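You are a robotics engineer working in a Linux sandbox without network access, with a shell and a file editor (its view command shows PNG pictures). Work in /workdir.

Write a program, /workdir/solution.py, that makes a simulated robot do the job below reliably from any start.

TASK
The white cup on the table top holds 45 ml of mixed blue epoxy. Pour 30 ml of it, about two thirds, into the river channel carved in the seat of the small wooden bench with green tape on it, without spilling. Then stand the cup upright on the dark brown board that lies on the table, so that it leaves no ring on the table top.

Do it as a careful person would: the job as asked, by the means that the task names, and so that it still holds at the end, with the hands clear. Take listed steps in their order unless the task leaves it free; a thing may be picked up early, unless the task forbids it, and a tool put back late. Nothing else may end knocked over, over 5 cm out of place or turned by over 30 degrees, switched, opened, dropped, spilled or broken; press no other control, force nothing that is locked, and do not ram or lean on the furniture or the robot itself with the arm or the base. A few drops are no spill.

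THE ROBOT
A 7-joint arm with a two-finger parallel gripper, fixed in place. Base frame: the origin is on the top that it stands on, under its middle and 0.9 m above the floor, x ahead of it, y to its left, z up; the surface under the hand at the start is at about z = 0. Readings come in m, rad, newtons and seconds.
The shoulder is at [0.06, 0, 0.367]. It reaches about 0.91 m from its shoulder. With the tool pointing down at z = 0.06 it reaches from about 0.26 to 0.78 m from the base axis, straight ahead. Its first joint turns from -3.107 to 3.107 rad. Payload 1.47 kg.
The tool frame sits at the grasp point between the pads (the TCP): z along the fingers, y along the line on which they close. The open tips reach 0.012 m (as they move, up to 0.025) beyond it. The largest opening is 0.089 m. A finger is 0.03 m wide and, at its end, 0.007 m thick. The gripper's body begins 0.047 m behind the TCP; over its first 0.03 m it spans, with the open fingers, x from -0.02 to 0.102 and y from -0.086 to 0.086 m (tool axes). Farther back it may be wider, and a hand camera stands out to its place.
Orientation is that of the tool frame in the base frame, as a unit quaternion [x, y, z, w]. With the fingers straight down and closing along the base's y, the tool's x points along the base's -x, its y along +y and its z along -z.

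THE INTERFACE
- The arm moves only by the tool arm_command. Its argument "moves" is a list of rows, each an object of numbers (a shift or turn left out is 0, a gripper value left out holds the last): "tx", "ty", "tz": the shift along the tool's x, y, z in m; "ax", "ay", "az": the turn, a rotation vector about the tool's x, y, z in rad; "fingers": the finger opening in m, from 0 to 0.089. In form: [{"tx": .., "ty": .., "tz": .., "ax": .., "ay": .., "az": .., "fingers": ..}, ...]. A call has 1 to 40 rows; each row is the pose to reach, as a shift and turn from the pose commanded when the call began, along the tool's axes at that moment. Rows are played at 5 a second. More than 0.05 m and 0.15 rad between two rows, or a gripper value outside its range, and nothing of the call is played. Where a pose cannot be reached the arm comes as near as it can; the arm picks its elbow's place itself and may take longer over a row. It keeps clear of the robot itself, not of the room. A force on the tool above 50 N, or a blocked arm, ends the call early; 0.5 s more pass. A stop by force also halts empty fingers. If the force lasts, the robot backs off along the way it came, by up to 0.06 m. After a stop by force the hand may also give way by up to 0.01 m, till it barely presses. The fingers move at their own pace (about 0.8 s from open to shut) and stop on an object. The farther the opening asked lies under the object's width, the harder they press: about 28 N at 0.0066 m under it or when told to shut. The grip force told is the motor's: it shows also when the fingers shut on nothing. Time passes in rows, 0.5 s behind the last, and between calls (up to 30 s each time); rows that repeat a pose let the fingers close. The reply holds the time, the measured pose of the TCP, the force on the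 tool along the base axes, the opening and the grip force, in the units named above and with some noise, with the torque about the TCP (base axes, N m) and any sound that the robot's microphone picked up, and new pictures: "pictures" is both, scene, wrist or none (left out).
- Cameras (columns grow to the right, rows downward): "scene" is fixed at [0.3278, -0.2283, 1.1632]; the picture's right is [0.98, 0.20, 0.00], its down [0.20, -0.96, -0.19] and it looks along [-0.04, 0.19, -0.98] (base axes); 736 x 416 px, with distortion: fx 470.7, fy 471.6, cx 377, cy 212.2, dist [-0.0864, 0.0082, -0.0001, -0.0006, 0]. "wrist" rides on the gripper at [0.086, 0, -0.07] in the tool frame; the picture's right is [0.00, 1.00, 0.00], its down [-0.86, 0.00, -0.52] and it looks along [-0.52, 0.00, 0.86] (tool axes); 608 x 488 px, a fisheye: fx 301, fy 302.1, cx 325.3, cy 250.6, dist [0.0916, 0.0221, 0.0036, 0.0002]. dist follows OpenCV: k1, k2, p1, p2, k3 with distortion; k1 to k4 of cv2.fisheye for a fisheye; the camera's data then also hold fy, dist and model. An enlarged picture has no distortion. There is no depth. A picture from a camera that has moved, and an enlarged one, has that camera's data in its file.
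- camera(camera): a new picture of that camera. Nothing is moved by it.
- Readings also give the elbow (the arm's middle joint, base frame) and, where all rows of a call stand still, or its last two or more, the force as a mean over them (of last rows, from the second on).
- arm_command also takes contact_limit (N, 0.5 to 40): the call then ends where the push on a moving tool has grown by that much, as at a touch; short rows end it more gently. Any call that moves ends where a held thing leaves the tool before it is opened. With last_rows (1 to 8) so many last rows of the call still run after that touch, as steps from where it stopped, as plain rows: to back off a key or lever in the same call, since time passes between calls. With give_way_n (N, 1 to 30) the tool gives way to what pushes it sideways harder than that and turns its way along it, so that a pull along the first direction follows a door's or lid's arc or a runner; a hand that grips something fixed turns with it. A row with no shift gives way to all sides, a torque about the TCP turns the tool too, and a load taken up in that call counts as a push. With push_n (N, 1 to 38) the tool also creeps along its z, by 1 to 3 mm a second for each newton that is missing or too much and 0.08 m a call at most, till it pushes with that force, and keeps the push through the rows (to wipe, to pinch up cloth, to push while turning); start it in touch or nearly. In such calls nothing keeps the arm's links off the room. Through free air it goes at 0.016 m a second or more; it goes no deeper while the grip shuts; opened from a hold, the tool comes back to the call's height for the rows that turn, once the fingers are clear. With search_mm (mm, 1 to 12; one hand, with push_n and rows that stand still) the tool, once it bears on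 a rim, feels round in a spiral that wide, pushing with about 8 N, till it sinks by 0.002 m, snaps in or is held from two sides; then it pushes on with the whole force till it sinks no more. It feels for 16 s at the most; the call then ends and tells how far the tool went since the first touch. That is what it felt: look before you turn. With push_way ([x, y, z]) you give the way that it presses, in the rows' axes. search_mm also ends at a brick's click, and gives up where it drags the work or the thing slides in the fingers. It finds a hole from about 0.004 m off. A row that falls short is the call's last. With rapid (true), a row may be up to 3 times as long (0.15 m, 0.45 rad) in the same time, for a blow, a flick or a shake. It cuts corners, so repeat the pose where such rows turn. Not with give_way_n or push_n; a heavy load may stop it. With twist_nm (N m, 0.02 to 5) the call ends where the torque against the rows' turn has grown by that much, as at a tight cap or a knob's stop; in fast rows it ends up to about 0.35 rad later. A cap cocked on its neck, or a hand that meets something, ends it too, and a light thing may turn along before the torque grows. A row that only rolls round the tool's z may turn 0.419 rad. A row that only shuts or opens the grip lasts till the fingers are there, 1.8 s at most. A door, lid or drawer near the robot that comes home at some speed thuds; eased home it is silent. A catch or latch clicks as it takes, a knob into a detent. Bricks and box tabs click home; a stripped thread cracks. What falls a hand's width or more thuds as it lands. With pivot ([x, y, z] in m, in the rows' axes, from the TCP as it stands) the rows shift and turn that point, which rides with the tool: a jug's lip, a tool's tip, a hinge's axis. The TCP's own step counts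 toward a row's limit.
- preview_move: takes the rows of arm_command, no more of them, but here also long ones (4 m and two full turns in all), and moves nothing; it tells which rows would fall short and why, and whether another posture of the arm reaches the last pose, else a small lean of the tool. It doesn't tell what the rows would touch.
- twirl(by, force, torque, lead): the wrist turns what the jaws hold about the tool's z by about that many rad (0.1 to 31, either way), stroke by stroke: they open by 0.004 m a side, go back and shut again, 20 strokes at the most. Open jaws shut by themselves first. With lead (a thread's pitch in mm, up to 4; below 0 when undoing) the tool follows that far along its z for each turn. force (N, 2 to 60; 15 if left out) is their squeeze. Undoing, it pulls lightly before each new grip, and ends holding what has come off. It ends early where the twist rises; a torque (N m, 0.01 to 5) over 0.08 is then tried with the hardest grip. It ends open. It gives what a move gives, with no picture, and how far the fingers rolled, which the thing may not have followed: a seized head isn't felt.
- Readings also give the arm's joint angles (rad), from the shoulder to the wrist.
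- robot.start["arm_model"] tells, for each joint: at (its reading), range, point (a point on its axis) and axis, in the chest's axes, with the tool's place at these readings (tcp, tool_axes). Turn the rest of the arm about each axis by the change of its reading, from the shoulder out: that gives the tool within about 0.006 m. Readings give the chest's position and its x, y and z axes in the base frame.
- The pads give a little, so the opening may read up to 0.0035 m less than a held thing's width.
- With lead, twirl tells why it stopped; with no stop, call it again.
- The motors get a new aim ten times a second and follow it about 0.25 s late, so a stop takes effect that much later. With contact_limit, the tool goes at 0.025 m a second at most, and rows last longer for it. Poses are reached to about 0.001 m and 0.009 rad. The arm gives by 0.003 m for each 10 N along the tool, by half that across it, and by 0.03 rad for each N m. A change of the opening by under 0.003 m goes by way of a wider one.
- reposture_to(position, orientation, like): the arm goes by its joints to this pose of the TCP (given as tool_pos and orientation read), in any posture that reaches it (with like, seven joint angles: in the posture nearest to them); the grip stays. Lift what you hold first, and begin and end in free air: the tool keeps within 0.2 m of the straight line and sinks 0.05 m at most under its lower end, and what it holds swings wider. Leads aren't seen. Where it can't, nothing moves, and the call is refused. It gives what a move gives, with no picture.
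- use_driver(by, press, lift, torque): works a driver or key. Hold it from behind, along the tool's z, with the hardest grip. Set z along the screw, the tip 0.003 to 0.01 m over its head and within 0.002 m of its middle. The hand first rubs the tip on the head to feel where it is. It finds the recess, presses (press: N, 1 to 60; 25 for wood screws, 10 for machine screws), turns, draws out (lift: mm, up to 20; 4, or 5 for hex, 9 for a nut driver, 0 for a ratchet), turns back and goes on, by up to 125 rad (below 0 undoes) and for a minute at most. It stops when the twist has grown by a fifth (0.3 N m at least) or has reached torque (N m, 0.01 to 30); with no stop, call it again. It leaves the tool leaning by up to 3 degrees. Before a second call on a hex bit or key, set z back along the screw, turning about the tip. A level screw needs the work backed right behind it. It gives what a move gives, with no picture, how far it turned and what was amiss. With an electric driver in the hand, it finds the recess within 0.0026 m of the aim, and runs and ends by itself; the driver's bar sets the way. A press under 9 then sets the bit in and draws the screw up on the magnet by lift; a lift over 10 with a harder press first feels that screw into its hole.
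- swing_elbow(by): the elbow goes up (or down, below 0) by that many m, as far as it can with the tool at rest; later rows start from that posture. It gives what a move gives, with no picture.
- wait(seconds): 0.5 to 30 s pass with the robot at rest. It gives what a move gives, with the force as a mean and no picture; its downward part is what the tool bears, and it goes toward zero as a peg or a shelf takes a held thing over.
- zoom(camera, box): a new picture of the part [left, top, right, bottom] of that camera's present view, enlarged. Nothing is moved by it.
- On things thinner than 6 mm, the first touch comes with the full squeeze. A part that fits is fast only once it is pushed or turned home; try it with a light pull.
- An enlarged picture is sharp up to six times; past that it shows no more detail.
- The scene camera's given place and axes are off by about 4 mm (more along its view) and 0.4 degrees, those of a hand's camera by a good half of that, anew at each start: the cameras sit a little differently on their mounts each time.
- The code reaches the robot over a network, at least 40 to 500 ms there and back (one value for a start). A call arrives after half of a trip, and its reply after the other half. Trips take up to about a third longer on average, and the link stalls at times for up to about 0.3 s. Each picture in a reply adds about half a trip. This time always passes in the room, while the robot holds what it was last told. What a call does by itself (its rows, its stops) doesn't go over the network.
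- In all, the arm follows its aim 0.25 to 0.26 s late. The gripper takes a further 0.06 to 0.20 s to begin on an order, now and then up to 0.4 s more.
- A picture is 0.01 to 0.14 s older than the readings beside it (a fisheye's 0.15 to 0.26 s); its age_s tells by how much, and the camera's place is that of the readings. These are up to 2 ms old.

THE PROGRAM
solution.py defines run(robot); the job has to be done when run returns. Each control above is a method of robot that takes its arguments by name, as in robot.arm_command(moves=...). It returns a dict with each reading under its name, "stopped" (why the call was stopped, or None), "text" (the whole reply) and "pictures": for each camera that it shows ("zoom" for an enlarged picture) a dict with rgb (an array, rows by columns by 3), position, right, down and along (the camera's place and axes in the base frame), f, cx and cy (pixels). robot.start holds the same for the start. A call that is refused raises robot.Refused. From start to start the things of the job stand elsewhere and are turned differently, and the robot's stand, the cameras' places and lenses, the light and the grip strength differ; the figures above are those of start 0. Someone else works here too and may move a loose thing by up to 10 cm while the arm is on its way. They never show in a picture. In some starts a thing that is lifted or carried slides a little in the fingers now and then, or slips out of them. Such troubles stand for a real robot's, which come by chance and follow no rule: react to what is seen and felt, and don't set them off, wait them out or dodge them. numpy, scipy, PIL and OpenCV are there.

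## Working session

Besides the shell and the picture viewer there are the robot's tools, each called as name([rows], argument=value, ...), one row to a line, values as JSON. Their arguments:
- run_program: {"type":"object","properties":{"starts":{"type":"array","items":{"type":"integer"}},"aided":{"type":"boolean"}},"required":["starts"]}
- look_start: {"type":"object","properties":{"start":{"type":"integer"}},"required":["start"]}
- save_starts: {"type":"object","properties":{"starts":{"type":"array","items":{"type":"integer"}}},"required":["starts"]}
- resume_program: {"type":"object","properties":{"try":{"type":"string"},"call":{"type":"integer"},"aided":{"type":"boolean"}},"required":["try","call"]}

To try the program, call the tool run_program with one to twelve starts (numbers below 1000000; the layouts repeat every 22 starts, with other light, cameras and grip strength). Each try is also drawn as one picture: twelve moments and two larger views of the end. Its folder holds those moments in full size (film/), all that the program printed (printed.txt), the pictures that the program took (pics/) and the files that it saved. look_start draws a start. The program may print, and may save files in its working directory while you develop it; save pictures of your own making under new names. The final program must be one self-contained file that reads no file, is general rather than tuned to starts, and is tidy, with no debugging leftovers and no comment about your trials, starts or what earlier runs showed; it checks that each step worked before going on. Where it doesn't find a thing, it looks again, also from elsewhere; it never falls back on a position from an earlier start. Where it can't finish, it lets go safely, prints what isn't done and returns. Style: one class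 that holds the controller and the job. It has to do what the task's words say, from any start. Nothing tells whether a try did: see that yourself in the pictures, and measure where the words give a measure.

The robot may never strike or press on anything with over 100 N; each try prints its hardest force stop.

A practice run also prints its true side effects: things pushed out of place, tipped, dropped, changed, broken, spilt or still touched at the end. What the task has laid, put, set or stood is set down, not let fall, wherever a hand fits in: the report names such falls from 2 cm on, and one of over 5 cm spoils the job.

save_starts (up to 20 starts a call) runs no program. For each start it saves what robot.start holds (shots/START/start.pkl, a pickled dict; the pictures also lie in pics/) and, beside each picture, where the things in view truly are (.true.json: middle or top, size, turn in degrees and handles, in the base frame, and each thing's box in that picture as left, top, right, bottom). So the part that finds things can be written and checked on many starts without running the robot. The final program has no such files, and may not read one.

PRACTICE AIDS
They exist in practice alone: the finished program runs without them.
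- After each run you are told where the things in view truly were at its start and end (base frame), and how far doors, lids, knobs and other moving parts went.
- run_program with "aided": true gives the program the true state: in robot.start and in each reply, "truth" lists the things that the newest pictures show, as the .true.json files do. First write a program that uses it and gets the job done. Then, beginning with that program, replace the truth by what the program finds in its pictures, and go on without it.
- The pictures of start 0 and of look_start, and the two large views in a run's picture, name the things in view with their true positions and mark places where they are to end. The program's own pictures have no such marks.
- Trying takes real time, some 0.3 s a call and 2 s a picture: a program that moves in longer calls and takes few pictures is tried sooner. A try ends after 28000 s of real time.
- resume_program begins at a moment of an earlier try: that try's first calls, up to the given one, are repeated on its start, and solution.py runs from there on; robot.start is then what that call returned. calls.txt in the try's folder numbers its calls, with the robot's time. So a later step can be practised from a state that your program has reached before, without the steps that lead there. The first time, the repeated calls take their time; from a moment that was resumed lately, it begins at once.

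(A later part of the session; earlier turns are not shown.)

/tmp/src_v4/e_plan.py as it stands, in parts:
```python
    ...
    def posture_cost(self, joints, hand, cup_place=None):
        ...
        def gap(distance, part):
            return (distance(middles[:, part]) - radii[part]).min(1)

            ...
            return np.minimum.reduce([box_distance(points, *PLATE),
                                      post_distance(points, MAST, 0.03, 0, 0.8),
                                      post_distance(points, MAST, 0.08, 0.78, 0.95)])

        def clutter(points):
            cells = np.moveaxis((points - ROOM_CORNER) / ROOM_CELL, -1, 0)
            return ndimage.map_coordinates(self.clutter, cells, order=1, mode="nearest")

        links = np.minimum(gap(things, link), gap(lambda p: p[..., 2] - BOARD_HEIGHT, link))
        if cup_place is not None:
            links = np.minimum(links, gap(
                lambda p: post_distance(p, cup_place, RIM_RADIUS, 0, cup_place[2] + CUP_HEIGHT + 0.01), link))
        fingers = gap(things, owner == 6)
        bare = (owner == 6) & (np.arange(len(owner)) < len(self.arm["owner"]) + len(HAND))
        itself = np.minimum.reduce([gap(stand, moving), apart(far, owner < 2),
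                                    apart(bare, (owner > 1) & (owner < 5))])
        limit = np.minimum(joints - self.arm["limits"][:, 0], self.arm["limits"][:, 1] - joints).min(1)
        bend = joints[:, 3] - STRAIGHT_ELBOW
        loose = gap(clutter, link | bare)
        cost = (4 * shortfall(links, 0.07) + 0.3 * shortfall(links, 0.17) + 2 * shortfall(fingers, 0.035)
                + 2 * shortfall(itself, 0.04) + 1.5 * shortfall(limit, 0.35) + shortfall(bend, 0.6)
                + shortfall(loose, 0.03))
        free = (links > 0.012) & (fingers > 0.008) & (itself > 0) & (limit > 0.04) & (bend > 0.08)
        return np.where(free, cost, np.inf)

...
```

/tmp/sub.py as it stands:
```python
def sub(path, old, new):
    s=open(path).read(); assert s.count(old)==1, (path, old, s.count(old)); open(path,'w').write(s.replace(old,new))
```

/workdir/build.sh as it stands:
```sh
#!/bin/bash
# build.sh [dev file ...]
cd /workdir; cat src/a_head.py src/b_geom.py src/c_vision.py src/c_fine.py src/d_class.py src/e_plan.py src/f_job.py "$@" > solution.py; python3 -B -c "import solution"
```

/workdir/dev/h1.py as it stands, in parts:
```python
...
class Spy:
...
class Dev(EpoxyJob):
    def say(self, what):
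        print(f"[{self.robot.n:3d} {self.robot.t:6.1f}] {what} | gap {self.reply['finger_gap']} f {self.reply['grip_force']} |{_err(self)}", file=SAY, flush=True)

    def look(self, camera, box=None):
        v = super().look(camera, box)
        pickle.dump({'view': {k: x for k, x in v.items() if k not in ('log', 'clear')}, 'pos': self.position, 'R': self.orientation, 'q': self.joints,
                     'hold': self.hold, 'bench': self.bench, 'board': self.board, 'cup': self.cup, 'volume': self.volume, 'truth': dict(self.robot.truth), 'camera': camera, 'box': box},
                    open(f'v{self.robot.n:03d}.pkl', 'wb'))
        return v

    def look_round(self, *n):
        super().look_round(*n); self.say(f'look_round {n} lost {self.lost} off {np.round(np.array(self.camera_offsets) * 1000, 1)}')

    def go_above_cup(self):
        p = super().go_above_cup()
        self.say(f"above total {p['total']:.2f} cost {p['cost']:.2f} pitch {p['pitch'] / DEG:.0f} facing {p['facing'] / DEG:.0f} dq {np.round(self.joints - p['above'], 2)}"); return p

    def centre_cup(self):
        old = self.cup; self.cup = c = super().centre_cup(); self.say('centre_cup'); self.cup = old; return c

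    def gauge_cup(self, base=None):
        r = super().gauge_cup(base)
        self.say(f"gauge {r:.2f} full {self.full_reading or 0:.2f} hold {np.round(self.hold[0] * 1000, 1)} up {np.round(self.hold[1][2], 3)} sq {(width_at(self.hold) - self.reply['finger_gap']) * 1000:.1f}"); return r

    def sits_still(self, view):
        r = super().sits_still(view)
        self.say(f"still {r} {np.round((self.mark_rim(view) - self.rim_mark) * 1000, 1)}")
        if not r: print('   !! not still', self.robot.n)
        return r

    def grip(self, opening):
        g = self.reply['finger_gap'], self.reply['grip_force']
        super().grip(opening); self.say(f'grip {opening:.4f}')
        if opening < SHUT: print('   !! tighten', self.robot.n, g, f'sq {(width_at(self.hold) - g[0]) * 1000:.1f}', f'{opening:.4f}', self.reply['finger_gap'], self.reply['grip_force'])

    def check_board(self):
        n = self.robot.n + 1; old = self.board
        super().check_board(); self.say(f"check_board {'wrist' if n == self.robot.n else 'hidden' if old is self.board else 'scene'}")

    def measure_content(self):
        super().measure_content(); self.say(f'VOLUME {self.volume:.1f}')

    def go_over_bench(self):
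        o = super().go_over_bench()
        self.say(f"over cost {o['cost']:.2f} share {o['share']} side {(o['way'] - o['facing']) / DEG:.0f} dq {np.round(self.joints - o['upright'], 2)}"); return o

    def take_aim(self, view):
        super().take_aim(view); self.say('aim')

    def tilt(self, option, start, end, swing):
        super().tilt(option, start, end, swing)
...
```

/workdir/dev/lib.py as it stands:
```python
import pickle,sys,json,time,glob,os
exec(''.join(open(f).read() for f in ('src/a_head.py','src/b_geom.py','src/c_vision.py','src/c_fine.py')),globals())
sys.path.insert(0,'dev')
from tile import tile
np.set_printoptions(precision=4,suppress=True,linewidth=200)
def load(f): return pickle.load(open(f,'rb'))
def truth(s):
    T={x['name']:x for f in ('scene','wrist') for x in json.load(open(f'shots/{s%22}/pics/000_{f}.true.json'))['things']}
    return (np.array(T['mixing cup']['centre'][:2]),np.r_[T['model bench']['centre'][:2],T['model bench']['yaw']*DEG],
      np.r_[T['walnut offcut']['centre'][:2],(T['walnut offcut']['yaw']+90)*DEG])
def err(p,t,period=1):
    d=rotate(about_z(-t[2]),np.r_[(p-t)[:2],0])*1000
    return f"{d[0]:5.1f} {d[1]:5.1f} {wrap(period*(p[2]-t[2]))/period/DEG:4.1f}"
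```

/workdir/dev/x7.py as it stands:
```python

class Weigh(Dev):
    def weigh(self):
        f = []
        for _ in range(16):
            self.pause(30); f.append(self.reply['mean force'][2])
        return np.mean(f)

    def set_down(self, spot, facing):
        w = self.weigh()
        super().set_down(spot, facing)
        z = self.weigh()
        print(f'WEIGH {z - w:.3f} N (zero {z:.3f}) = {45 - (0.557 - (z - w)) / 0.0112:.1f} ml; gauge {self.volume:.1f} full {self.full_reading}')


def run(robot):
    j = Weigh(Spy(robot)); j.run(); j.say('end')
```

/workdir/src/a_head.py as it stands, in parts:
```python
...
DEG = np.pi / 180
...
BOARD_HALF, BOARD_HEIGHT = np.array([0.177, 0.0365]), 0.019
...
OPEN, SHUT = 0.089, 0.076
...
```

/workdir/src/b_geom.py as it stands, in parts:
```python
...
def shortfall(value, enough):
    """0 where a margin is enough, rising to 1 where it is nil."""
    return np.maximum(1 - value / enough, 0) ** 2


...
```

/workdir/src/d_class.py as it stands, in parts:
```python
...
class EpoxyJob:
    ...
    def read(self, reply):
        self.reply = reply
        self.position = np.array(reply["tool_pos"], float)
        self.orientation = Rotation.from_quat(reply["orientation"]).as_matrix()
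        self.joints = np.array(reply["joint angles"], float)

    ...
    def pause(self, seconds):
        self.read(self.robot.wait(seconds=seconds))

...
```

```bash
cd /workdir && cat src/c_fine.py; cat dev/t31.py; cat dev/t32.py; cat /tmp/sub.py
```

```text
# ---------------------------------------------------------------- fitting outlines

def best_mix(response, step, patterns, amounts):
    """The mix of patterns of offsets that collects most response across an outline.

    `response` has a row for each point of the outline and a column for each offset. Also gives
    each point's column for that mix. What the outline leaves open stays near zero.
    """
    mixes = np.stack(np.meshgrid(*amounts), -1).reshape(-1, len(amounts))
    middle, scores = response.shape[1] // 2, -100 * np.linalg.norm(mixes, axis=1)
    for row, pattern in zip(response, patterns / step):
        scores += row.take(np.rint(mixes @ pattern).astype(int) + middle, mode="clip")
    mix = mixes[scores.argmax()]
    return mix, np.clip(np.rint(patterns @ mix / step).astype(int) + middle, 0, 2 * middle)


def fit_outline(view, place, points, normals, heights, respond):
    """Move a guessed place until an outline lies on its edges in the picture.

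    Gives the place, and for each point of the outline whether it is in sight and on an edge.
    """
    step, lever = 0.0005, 0.15
    local = points[:, None] + normals[:, None] * steps(0.05, step)[:, None]
    rows = np.arange(len(points))
    for reach, cell in ((0.024, 0.002), (0.004, 0.0005)):
        across = on_thing(place, local, heights[:, None])
        seen = ndimage.minimum_filter1d(visible(view, across), 13)
        response = respond(sample(view, blur(view["log"], 0.6), across)) * seen
        turning = (points[:, 0] * normals[:, 1] - points[:, 1] * normals[:, 0]) / lever
        mix, columns = best_mix(ndimage.gaussian_filter1d(response, 0.7 * cell / step), step,
                                np.column_stack([normals, turning]),
                                (steps(reach, cell), steps(reach, cell), steps(0.7 * reach, cell)))
        place = np.r_[on_thing(place, mix[:2], 0)[:2], place[2] + mix[2] / lever]
    return place, seen[rows, columns], ndimage.maximum_filter1d(response, 7)[rows, columns] > 0.45


def sides(profiles, width):
    """The mean of so many samples on the inner side of each offset, and on its outer side."""
    means = ndimage.uniform_filter1d(profiles, width, 1)
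    return np.roll(means, width // 2 + 1, 1), np.roll(means, -(width // 2 + 1), 1)


def fit_bench(view, place, least):
    """The bench's place from the edges of its seat and channel; None unless so many points fit."""
    points, normals = outline(SEAT_HALF)
    count = len(points)
    line, run = along_channel(np.linspace(0.08, 0.92, 35))
    for side in (-1, 1):
        outward = heading(run + side * np.pi / 2)[:, :2]
        points, normals = np.vstack([points, line + CHANNEL_HALF * outward]), np.vstack([normals, outward])

    def respond(log):
        inner, outer = sides(log[:count], 5)
        change = np.linalg.norm(inner - outer, axis=-1)
        seat = change / (change + 0.12) * ramp(inner[..., 0] - inner[..., 2], 0.12, 0.22)
        inner, outer = sides(log[count:], 13)
        paler = (outer - inner).mean(-1).clip(0)
        return np.vstack([seat, paler / (paler + 0.1) * ramp(outer[..., 0] - outer[..., 2], 0.12, 0.22)])

    place, seen, found = fit_outline(view, place, points, normals, np.full(len(points), SEAT_HEIGHT), respond)
    seat, channel = (found[part].sum() / max(seen[part].sum(), least / 2)
                     for part in (slice(count), slice(count, None)))
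    return place if seat > 0.5 and channel > 0.7 and found.sum() >= least else None


def fit_board(view, place, least):
    """The board's place from its outline on the table or floor; None unless so many points fit."""
    points, normals = outline(BOARD_HALF)
    to_eye = rotate(about_z(-place[2]), view["position"] - on_thing(place, points, 0))
    heights = np.where((to_eye[:, :2] * normals).sum(1) > 0, 0.001, BOARD_HEIGHT)

    def respond(log):
        inner, outer = sides(log, 5)
        paler = (outer - inner)[..., 2].clip(0)
        inner, outer = sides(log[..., 0] - log[..., 2], 13)
        browner = (inner - outer).clip(0)
        return np.maximum(paler / (paler + 0.25), browner / (browner + 0.22)) * ramp(browner, 0.04, 0.14)

    place, seen, found = fit_outline(view, place, points, normals, heights, respond)
    return place if found.sum() >= max(0.65 * seen.sum(), least) else None


def camera_error(view, position, orientation):
    """A score, and how far the hand's camera is off its given place by the open fingers' outline."""
    points, normals = [], []
    for side in (-1, 1):
        corners = position + FINGER_EDGE * (1, side, 1) @ orientation.T
        for begin, end in zip(corners, corners[1:]):
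            points.append(np.linspace(begin, end, 11)[1:-1])
            normals.append(side * np.cross(points[-1] - view["position"], end - begin))
    points, normals = np.vstack(points), unit(np.vstack(normals))
    light, step, error = blur(view["log"], 0.7).max(-1), 0.0001, np.zeros(3)
    for reach, cell in ((0.012, 0.001), (0.0016, 0.0002)):
        across = (points - error)[:, None] + normals[:, None] * steps(0.018, step)[:, None]
        inner, outer = sides(sample(view, light, across), 9)
        paler = (outer - inner).clip(0)
        response = paler / (paler + 0.7) * (1 - ramp(inner, np.log(60), np.log(110)))
        mix, columns = best_mix(ndimage.gaussian_filter1d(response, 0.7 * cell / step), step,
                                -normals, [steps(reach, cell)] * 3)
        error = error + mix
    return response[np.arange(len(points)), columns].mean(), error @ orientation


def trace_ring(view, middle, attitude, radius, reach, slack, respond):
    """Lines of sight to a nearly round edge: within reach of a guessed middle, and slack of a radius."""
    angles = np.arange(120) * 3 * DEG
    ways = heading(angles) @ attitude.T
    patterns = np.stack([np.cos(angles), np.sin(angles), 1 + 0 * angles, np.cos(2 * angles)], 1)
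    step = 0.0001
    offsets = steps(min(reach + 1.5 * slack + 0.01, 0.9 * radius), step)
    for shift, cell, widen in ((reach, 0.0008, 3), (0.0012, 0.0003, 1)):
        across = middle + ways[:, None] * (radius + offsets)[:, None]
        response = respond(across)
        mix, columns = best_mix(ndimage.gaussian_filter1d(response, widen), step, patterns, (
            steps(shift, cell), steps(shift, cell), steps(slack, cell), steps(slack / 2, cell)))
        middle = middle + attitude[:, :2] @ mix[:2]
    near = np.where(abs(np.arange(len(offsets)) - columns[:, None]) <= 7, response, 0)
    rows = np.flatnonzero(near.max(1) > 0.4)
    return unit(across[rows, near[rows].argmax(1)] - view["position"])


def trace_pool(view, middle, attitude, radius, reach, slack):
    """Lines of sight to the edge of the epoxy, where blue gives way to the paler wall."""
    log = blur(view["log"], 0.7)

    def respond(across):
        red, _, blue = np.moveaxis(sample(view, log, across), -1, 0)
        rise = ndimage.gaussian_filter1d(ndimage.grey_opening(red, (1, 15)), 1.2, order=1).clip(0)
        blueness = ndimage.maximum_filter1d(blue - red, 13)
        return (rise / (rise + 0.05) * ramp(np.roll(blueness, 8, 1), 0.4, 0.6)
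                * (1 - ramp(np.roll(blueness, -11, 1), 0.5, 0.7)))

    return trace_ring(view, middle, attitude, radius, reach, slack, respond)


def trace_rim(view, middle, attitude, reach, slack):
    """Lines of sight to the rim's outer edge, known by the edges of the lip just inside it."""
    log = blur(view["log"], 0.8)

    def respond(across):
        slope = abs(ndimage.gaussian_filter1d(sample(view, log, across), 1.5, 1, order=1)).mean(-1)
        edges, columns = slope / (slope + 0.01), np.arange(across.shape[1])
        outward, sights = across[:, 1] - across[:, 0], across - view["position"]
        step = np.linalg.norm(outward[0])
        slant = (sights * outward[:, None] / step).sum(-1) / -(sights @ attitude[:, 2])
        return sum(weight * np.take_along_axis(
            edges, np.rint(columns - (inset + depth * slant) / step).astype(int).clip(0, columns[-1]), 1)
            for inset, depth, weight in RIM_EDGES)

    return trace_ring(view, middle, attitude, RIM_RADIUS, reach, slack, respond)


def trace_ridge(view, mouth, attitude):
    """Lines of sight to the ridge inside the cup: a pale line beside a dark one, in either order."""
    light, middle = blur(view["log"], 0.6).mean(-1), mouth - RIDGE_DEPTH * attitude[:, 2]
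    sights = middle + ring(RIDGE_RADIUS, 0, 120) @ attitude.T - view["position"]
    in_sight = through_mouth(view["position"], sights, mouth, attitude, 0.011)

    def respond(across):
        profiles = ndimage.gaussian_filter1d(sample(view, light, across), 0.7, 0, mode="wrap")
        crest = abs(ndimage.gaussian_filter1d(profiles, 6, order=3, truncate=5))
        return crest / (crest + 0.00005) * in_sight[:, None]

    return trace_ring(view, middle, attitude, RIDGE_RADIUS, 0.005, 0.002, respond)


def on_plane(eye, sights, point, normal):
    """Where lines of sight meet a plane, from that point of it."""
    return eye - point + sights * ((point - eye) @ normal / (sights @ normal))[:, None]


def settle(misfit, guess, scale, scatter):
    """The values that make most misfits small against the scatter, and which misfits then are."""
    for loss in ("soft_l1", "cauchy"):
        guess = least_squares(misfit, guess, loss=loss, f_scale=scatter, x_scale=scale, gtol=None).x
    return guess, abs(misfit(guess)) < 2.5 * scatter


def fit_circle(eye, sights, middle, radius, least):
    """The shift that lays a level circle on lines of sight; None unless so many of them fit."""
    def misfit(shift):
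        return off_circle(eye, sights, middle + np.r_[shift, 0], np.eye(3), radius, 0)

    if len(sights) < least:
        return None
    shift, close = settle(misfit, np.zeros(2), 0.001, 0.0008)
    return np.r_[shift, 0] if close.sum() >= least else None


def through_mouth(eye, sights, mouth, attitude, margin):
    """Which lines of sight pass into the cup, by this margin inside its rim."""
    return np.linalg.norm(on_plane(eye, sights, mouth, attitude[:, 2]), axis=1) < RIM_RADIUS - margin


def off_circle(eye, sights, middle, attitude, radius, oval):
    """How far lines of sight miss a circle round the cup, which is narrower along y by `oval`."""
    flat = on_plane(eye, sights, middle, attitude[:, 2]) @ attitude
    return np.hypot(flat[:, 0], flat[:, 1] / (1 - oval)) - radius


def fit_cup(view, foot, attitude, oval):
    """How many points of the rim fit, and the cup's foot and attitude near a guessed pose.

    The rim alone gives a first pose, from which the faint ridge can be told.
    """
    def misfit(x):
        turned = attitude @ turn(np.r_[x[3:], 0])
        inner = mouth + x[:3] - RIDGE_DEPTH * turned[:, 2]
        return np.r_[off_circle(eye, rim, mouth + x[:3], turned, RIM_RADIUS, oval),
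                     0.5 * off_circle(eye, ridge, inner, turned, RIDGE_RADIUS, oval)]

    eye, mouth, ridge = view["position"], foot + CUP_HEIGHT * attitude[:, 2], np.zeros((0, 3))
    for reach, slack, with_ridge in ((0.012, 0.007, False), (0.003, 0.003, False), (0.002, 0.003, True)):
        rim = trace_rim(view, mouth, attitude, reach, slack)
        if len(rim) < 40:
            return 0, foot, attitude
        if with_ridge:
            ridge = trace_ridge(view, mouth, attitude)
        x, close = settle(misfit, np.zeros(5), (0.001, 0.001, 0.001, 0.003, 0.003), 0.00025)
        if abs(x[3:]).max() > 0.35:
            return 0, foot, attitude
        mouth, attitude = mouth + x[:3], attitude @ turn(np.r_[x[3:], 0])
    return close[:len(rim)].sum(), mouth - CUP_HEIGHT * attitude[:, 2], attitude


def track_cup(view, foot, attitude, oval):
    """The cup's foot and attitude, where it was or slid toward the finger tips; None if unclear."""
    best = (65, None, None)
    for slide in ((0, 0, 0), (0.01, 0, -0.003), (0.018, 0, -0.009), (-0.008, 0, 0)):
        best = max(best, fit_cup(view, foot + attitude @ slide, attitude, oval), key=lambda fit: fit[0])
        if best[0] > 100:
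            break
    return None if best[1] is None else best[1:]


def fit_pool(view, foot, attitude, oval, volume):
    """The content of the upright cup from the epoxy's seeming size, and how many points fit."""
    def misfit(x):
        level, radius = pool_of(x[2])
        return off_circle(view["position"], sights, foot + attitude @ np.r_[x[:2], level], attitude, radius, oval)

    level, radius = pool_of(volume)
    sights = trace_pool(view, foot + level * attitude[:, 2], attitude, radius, 0.008, 0.006)
    sights = sights[through_mouth(view["position"], sights, foot + CUP_HEIGHT * attitude[:, 2], attitude, 0.0045)]
    if len(sights) < 20:
        return volume, 0
    x, close = settle(misfit, np.r_[0, 0, volume], (0.001, 0.001, 3), 0.00015)
    return x[2], close.sum()
import sys,re
src=''.join(open(f'src/{f}.py').read() for f in ('a_head','b_geom','c_vision','c_fine','d_class','e_plan','f_job'))
pit=sys.argv[1]
src=src.replace('for pitch in (45 * DEG, 37 * DEG, 28 * DEG):',f'for pitch in np.array({pit}) * DEG:').replace('2 * (45 * DEG - pitch)','0')
exec(open('dev/lib.py').read()); exec(src)
if len(sys.argv)>2: exec(sys.argv[2])
class R: pass
for s in range(22):
    r=R(); r.start=load(f'shots/{s}/start.pkl')
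    j=EpoxyJob(r); c,j.bench,j.board=truth(s); j.cup=np.r_[c,0]
    m,rad=body_balls(j.arm,j.joints[None],HAND)
    j.map_clutter([make_view(r.start['pictures'][k],m[0],rad) for k in ('scene','wrist')])
    t=time.time(); P=j.plan_grasps()
    if not P: print(s,'NONE', len(j.grasp_options()), np.round(c,2)); continue
    p=P[0]; q=p['pour']
    print(s,f"total {p['total']:.2f} grasp {p['cost']:.2f} pour {q['cost']:.2f} place {p['place']['cost']:.2f} pitch {p['pitch']/DEG:.0f} side {(q['way']-q['facing'])/DEG:.0f} share {q['share']} t {time.time()-t:.1f}",np.round(c,2),flush=True)
import sys,pickle,cv2,numpy as np
sys.path.insert(0,'dev'); from tile import tile
ims=[]
for a in sys.argv[2:]:
    r,n=a.split(':')
    im=pickle.load(open(f'runs/{r}/v{int(n):03d}.pkl','rb'))['view']['rgb'][:,:,::-1].copy()
    s=min(608/im.shape[1],488/im.shape[0]); im=cv2.resize(im,None,fx=s,fy=s,interpolation=cv2.INTER_AREA)
    cv2.putText(im,a,(5,20),0,0.6,(0,255,255),2); ims.append(im)
cv2.imwrite('out/a.png',tile(ims,int(sys.argv[1])))
def sub(path, old, new):
    s=open(path).read(); assert s.count(old)==1, (path, old, s.count(old)); open(path,'w').write(s.replace(old,new))
```

```bash
cd /workdir && python3 - <<'EOF'
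s=open('dev/h1.py').read()
i=s.index("    def look_round(self, *n):")
s=s[:i]+'''    def look_round(self, *n):
        super().look_round(*n); self.say(f'look_round {n} lost {self.lost} cam {self.wrist_fit[0]:.2f} {np.round(self.wrist_fit[1] * 1000, 1)}')

    def go_above_cup(self):
        p = super().go_above_cup()
        self.say(f"above total {p['total']:.2f} cost {p['cost']:.2f} pitch {p['pitch'] / DEG:.0f} facing {p['facing'] / DEG:.0f} dq {np.round(self.joints - p['above'], 2)}"); return p

    def centre_cup(self):
        old = self.cup; self.cup = c = super().centre_cup(); self.say('centre_cup'); self.cup = old; return c

    def gauge_cup(self):
        try:
            r = super().gauge_cup()
        except CupUnclear:
            print('   !! unclear', self.robot.n); self.say('unclear'); raise
        self.say(f"gauge hold {np.round(self.hold[0] * 1000, 1)} up {np.round(self.hold[1][2], 3)}"); return r

    def grip(self, opening):
        g = self.reply['finger_gap'], self.reply['grip_force']
        super().grip(opening); self.say(f'grip {opening:.4f}')
        if opening < SHUT: print('   !! tighten', self.robot.n, g, f'{opening:.4f}', self.reply['finger_gap'], self.reply['grip_force'])

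    def recheck(self, name, view):
        n = self.robot.n; old = getattr(self, name)
        super().recheck(name, view); self.say(f"recheck {name} {'wrist' if n == self.robot.n else 'hidden' if old is getattr(self, name) else 'scene'}")

    def measure_content(self):
        v = self.volume
        super().measure_content(); self.say(f'VOLUME {v:.1f} -> {self.volume:.1f}')

    def go_over_bench(self):
        o = super().go_over_bench()
        self.say(f"over cost {o['cost']:.2f} share {o['share']} side {(o['way'] - o['facing']) / DEG:.0f} dq {np.round(self.joints - o['upright'], 2)}"); return o

    def tilt(self, option, start, end, swing):
        super().tilt(option, start, end, swing)
        if swing < 0.01: self.say(f'tilt {end / DEG:.1f}')

    def set_down(self, spot):
        self.say(f'set_down {np.round(spot, 4)}'); super().set_down(spot); self.say('down')

    def right_cup(self):
        print('   at', [f'{f.name}:{f.lineno}' for f in traceback.extract_tb(__import__('sys').exc_info()[2])]); super().right_cup(); self.say('recovered')


def run(robot):
    j = Dev(Spy(robot)); j.run(); j.say('end')
'''
s=s.replace("'truth': dict(self.robot.truth),","'truth': dict(self.robot.truth), 'force': self.reply['grip_force'],")
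open('dev/h1.py','w').write(s)
open('dev/x7.py','w').write('''

class Weigh(Dev):
    def weigh(self):
        f = []
        for _ in range(16):
            self.pause(30); f.append(self.reply['mean force'][2])
        return np.mean(f)

    def set_down(self, spot):
        w = self.weigh()
        super().set_down(spot)
        z = self.weigh()
        print(f'WEIGH {z - w:.3f} N (zero {z:.3f}) = {45 - (0.557 - (z - w)) / 0.0112:.1f} ml; gauge {self.volume:.1f}')


def run(robot):
    j = Weigh(Spy(robot)); j.run(); j.say('end')
''')
EOF
./build.sh dev/h1.py dev/x7.py; time python3 dev/t31.py x
```

```text
0 total 4.18 grasp 2.92 pour 0.85 place 0.41 pitch 25 side 90 share 0.52 t 8.4 [0.64 0.12]
1 total 3.00 grasp 1.63 pour 1.00 place 0.37 pitch 25 side 90 share 0.52 t 7.8 [0.36 0.04]
2 total 2.65 grasp 1.61 pour 0.83 place 0.21 pitch 25 side 90 share 0.52 t 6.7 [ 0.54 -0.3 ]
3 total 2.84 grasp 1.63 pour 0.99 place 0.21 pitch 25 side 90 share 0.52 t 7.9 [0.28 0.1 ]
4 total 3.25 grasp 1.60 pour 1.03 place 0.61 pitch 25 side 90 share 0.35 t 5.9 [0.67 0.01]
5 total 2.73 grasp 1.62 pour 0.89 place 0.22 pitch 25 side 90 share 0.52 t 6.4 [ 0.6  -0.33]
6 total 3.09 grasp 1.60 pour 0.96 place 0.53 pitch 25 side -90 share 0.52 t 7.6 [0.48 0.03]
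7 total 2.98 grasp 1.73 pour 0.84 place 0.41 pitch 25 side 90 share 0.52 t 8.1 [0.3  0.26]
8 total 2.88 grasp 1.62 pour 0.92 place 0.34 pitch 25 side -90 share 0.52 t 8.1 [ 0.62 -0.22]
9 total 3.48 grasp 2.32 pour 0.93 place 0.24 pitch 25 side -90 share 0.52 t 6.6 [ 0.57 -0.17]
10 total 2.77 grasp 1.62 pour 0.86 place 0.29 pitch 25 side 90 share 0.52 t 8.2 [0.59 0.03]
11 total 3.10 grasp 1.64 pour 0.96 place 0.50 pitch 25 side -90 share 0.52 t 7.0 [ 0.74 -0.36]
12 total 3.00 grasp 1.85 pour 0.89 place 0.26 pitch 25 side -90 share 0.52 t 6.8 [ 0.3  -0.47]
13 total 2.78 grasp 1.61 pour 0.92 place 0.25 pitch 25 side 90 share 0.52 t 9.9 [0.27 0.13]
14 total 3.03 grasp 1.59 pour 0.89 place 0.54 pitch 25 side 90 share 0.52 t 10.0 [0.46 0.03]
15 total 3.03 grasp 1.68 pour 0.94 place 0.41 pitch 25 side -90 share 0.35 t 7.9 [ 0.47 -0.23]
16 total 3.65 grasp 1.71 pour 0.99 place 0.95 pitch 25 side 90 share 0.52 t 9.5 [0.24 0.29]
17 total 3.80 grasp 2.69 pour 0.87 place 0.24 pitch 25 side 90 share 0.52 t 8.4 [0.37 0.29]
18 total 3.90 grasp 1.61 pour 1.06 place 1.23 pitch 25 side -90 share 0.52 t 9.6 [ 0.65 -0.35]
19 total 2.83 grasp 1.63 pour 0.98 place 0.22 pitch 25 side 90 share 0.52 t 12.6 [0.49 0.01]
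20 total 3.02 grasp 1.73 pour 1.05 place 0.24 pitch 25 side -90 share 0.35 t 10.6 [ 0.87 -0.2 ]
21 total 2.87 grasp 1.62 pour 0.95 place 0.30 pitch 25 side 90 share 0.52 t 8.3 [ 0.6  -0.09]
real	3m16.200s
user	3m14.304s
sys	0m1.996s
```

```bash
cd /workdir && python3 - <<'EOF'
import sys; sys.path.insert(0,'/tmp')
from sub import sub
sub('src/e_plan.py',"links = np.minimum(gap(things, link), gap(lambda p: p[..., 2] - BOARD_HEIGHT, link))","links, table = gap(things, link), gap(lambda p: p[..., 2] - BOARD_HEIGHT, link)")
sub('src/e_plan.py',"+ shortfall(loose, 0.03))","+ shortfall(loose, 0.03) + 2 * shortfall(table, 0.045))")
sub('src/e_plan.py',"free = (links > 0.012) & (fingers > 0.008)","free = (np.minimum(links, table) > 0.012) & (fingers > 0.008)")
EOF
grep -n "def posture_cost" src/*; time python3 dev/t31.py x
```

```text
src/e_plan.py:4:    def posture_cost(self, joints, hand, cup_place=None):
0 total 3.94 grasp 2.78 pour 0.85 place 0.30 pitch 25 side 90 share 0.52 t 9.0 [0.64 0.12]
1 total 1.63 grasp 0.34 pour 0.99 place 0.29 pitch 16 side 90 share 0.52 t 5.5 [0.36 0.04]
2 total 1.68 grasp 0.33 pour 1.00 place 0.35 pitch 16 side 90 share 0.35 t 5.1 [ 0.54 -0.3 ]
3 total 1.43 grasp 0.30 pour 1.01 place 0.12 pitch 16 side 90 share 0.35 t 5.2 [0.28 0.1 ]
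4 total 2.12 grasp 0.33 pour 1.18 place 0.61 pitch 16 side -90 share 0.35 t 4.7 [0.67 0.01]
5 total 1.45 grasp 0.33 pour 1.00 place 0.12 pitch 16 side -90 share 0.35 t 6.6 [ 0.6  -0.33]
6 total 1.77 grasp 0.31 pour 0.99 place 0.47 pitch 16 side -90 share 0.35 t 5.5 [0.48 0.03]
7 total 1.99 grasp 0.72 pour 0.85 place 0.42 pitch 16 side 90 share 0.52 t 7.1 [0.3  0.26]
8 total 1.46 grasp 0.33 pour 0.93 place 0.20 pitch 16 side -90 share 0.52 t 6.5 [ 0.62 -0.22]
9 total 3.22 grasp 2.18 pour 0.93 place 0.12 pitch 25 side -90 share 0.52 t 10.2 [ 0.57 -0.17]
10 total 1.46 grasp 0.33 pour 0.89 place 0.25 pitch 16 side 90 share 0.52 t 5.2 [0.59 0.03]
11 total 1.77 grasp 0.39 pour 0.99 place 0.39 pitch 16 side -90 share 0.52 t 4.1 [ 0.74 -0.36]
12 total 1.83 grasp 0.72 pour 0.92 place 0.19 pitch 16 side -90 share 0.52 t 4.0 [ 0.3  -0.47]
13 total 1.46 grasp 0.31 pour 1.05 place 0.10 pitch 16 side 90 share 0.7 t 4.4 [0.27 0.13]
14 total 2.42 grasp 0.30 pour 0.94 place 1.18 pitch 16 side 90 share 0.52 t 4.8 [0.46 0.03]
15 total 2.29 grasp 1.04 pour 0.92 place 0.33 pitch 16 side 90 share 0.52 t 4.0 [ 0.47 -0.23]
16 total 2.87 grasp 1.30 pour 0.99 place 0.58 pitch 16 side 90 share 0.35 t 7.2 [0.24 0.29]
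17 total 2.81 grasp 1.47 pour 1.03 place 0.31 pitch 16 side 90 share 0.35 t 7.8 [0.37 0.29]
18 total 2.58 grasp 0.32 pour 1.10 place 1.16 pitch 16 side -90 share 0.35 t 5.6 [ 0.65 -0.35]
19 total 1.36 grasp 0.33 pour 0.90 place 0.12 pitch 16 side 90 share 0.52 t 4.9 [0.49 0.01]
20 total 1.62 grasp 0.41 pour 1.09 place 0.12 pitch 16 side -90 share 0.35 t 3.5 [ 0.87 -0.2 ]
21 total 1.80 grasp 0.33 pour 1.07 place 0.40 pitch 16 side -90 share 0.7 t 3.7 [ 0.6  -0.09]
real	2m17.989s
user	2m16.168s
sys	0m2.021s
```

run_program(starts=[0,6,10], aided=true)

```text
start 0: the program ran to its end; ended at 1166 s after 111 calls; force stops 0; side effects: none; picture: runs/027_start0/film.png
truly, at the start (base frame, m): mixing cup middle [0.636, 0.121, 0.047], turned 14.0 degrees; model bench middle [0.336, -0.207, 0.1], turned 95.0 degrees; walnut offcut middle [0.325, 0.252, 0.01], turned 3.0 degrees; long tape strip middle [0.385, -0.142, 0.178], turned 95.0 degrees
truly, at the end (base frame, m): mixing cup middle [0.326, 0.205, 0.066], turned -81.0 degrees; model bench middle [0.336, -0.207, 0.1], turned 95.0 degrees; walnut offcut middle [0.325, 0.252, 0.01], turned 3.0 degrees; long tape strip middle [0.385, -0.142, 0.178], turned 95.0 degrees
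truly, parts that move: cam clamp lever turns from 0 (shut) to 90 (open) degrees: 0 at the start, 0 to 0 on the way, 0 at the end; rasp disc turns from 0 (shut) to 360 (open) degrees: 0 at the start, 0 to 0 on the way, 0 at the end; grinder switch slides from 0 (shut) to 12 (open) mm: 0 at the start, 0 to 0 on the way, 0 at the end
   !! slide 18 59.3 0.0774 0.0767 2.6
   !! slide 24 71.6 0.0772 0.0766 2.1
   !! stopped 60 stopped in row 18: the held thing left the tool; the command
WEIGH 0.208 N (zero -0.005) = 13.9 ml; gauge 12.2
Poured about 33 ml into the channel.
The cup stands on the board.

start 6: the program ran to its end; ended at 1234 s after 141 calls; force stops 0; side effects: none; picture: runs/027_start6/film.png
truly, at the start (base frame, m): mixing cup middle [0.48, 0.026, 0.047], turned -2.0 degrees; model bench middle [0.55, 0.484, 0.1], turned 51.0 degrees; walnut offcut middle [0.854, 0.259, 0.01], turned 120.0 degrees; short tape strip middle [0.531, 0.353, 0.183], turned 51.0 degrees; long tape strip middle [0.63, 0.497, 0.178], turned 51.0 degrees
truly, at the end (base frame, m): mixing cup middle [0.819, 0.239, 0.066], turned -64.0 degrees; model bench middle [0.55, 0.484, 0.1], turned 51.0 degrees; walnut offcut middle [0.854, 0.259, 0.01], turned 120.0 degrees; short tape strip middle [0.531, 0.353, 0.183], turned 51.0 degrees; long tape strip middle [0.63, 0.497, 0.178], turned 51.0 degrees
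truly, parts that move: rasp disc turns from 0 (shut) to 360 (open) degrees: 0 at the start, 0 to 0 on the way, 0 at the end; cam clamp lever turns from 0 (shut) to 90 (open) degrees: 0 at the start, 0 to 0 on the way, 0 at the end; grinder switch slides from 0 (shut) to 12 (open) mm: 0 at the start, 0 to 0 on the way, 0 at the end; tape tail turns from -8 (shut) to 120 (open) degrees: 0 at the start, 0 to 0 on the way, 0 at the end
   !! stopped 85 stopped in row 3: the held thing left the tool; the commande
   !! slide 96 263.1 0.0767 0.0758 0.5
   !! slide 108 630.8 0.0764 0.0757 0.1
   !! slide 114 726.6 0.0767 0.0758 0.6
   !! tighten 116 (0.0766, 0.5) 0.0729 0.0737 3.3
WEIGH 0.221 N (zero -0.014) = 15.0 ml; gauge 10.3
Poured about 35 ml into the channel.
The cup stands on the board.

start 10: the program ran to its end; ended at 1195 s after 109 calls; force stops 0; side effects: none; picture: runs/027_start10/film.png
truly, at the start (base frame, m): mixing cup middle [0.586, 0.027, 0.047], turned -91.0 degrees; model bench middle [0.251, -0.23, 0.1], turned 9.0 degrees; walnut offcut middle [0.371, 0.096, 0.01], turned 169.0 degrees
truly, at the end (base frame, m): mixing cup middle [0.362, 0.056, 0.066], turned -177.0 degrees; model bench middle [0.251, -0.23, 0.1], turned 9.0 degrees; walnut offcut middle [0.371, 0.096, 0.01], turned 169.0 degrees; long tape strip middle [0.32, -0.275, 0.178], turned 9.0 degrees
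truly, parts that move: rasp disc turns from 0 (shut) to 360 (open) degrees: 0 at the start, 0 to 0 on the way, 0 at the end; cam clamp lever turns from 0 (shut) to 90 (open) degrees: 0 at the start, 0 to 0 on the way, 0 at the end; tape tail turns from -8 (shut) to 120 (open) degrees: 0 at the start, 0 to 0 on the way, 0 at the end
   !! stopped 18 stopped in row 10: the held thing left the tool; the command
WEIGH 0.188 N (zero -0.013) = 12.1 ml; gauge 13.9
Poured about 31 ml into the channel.
The cup stands on the board.
```

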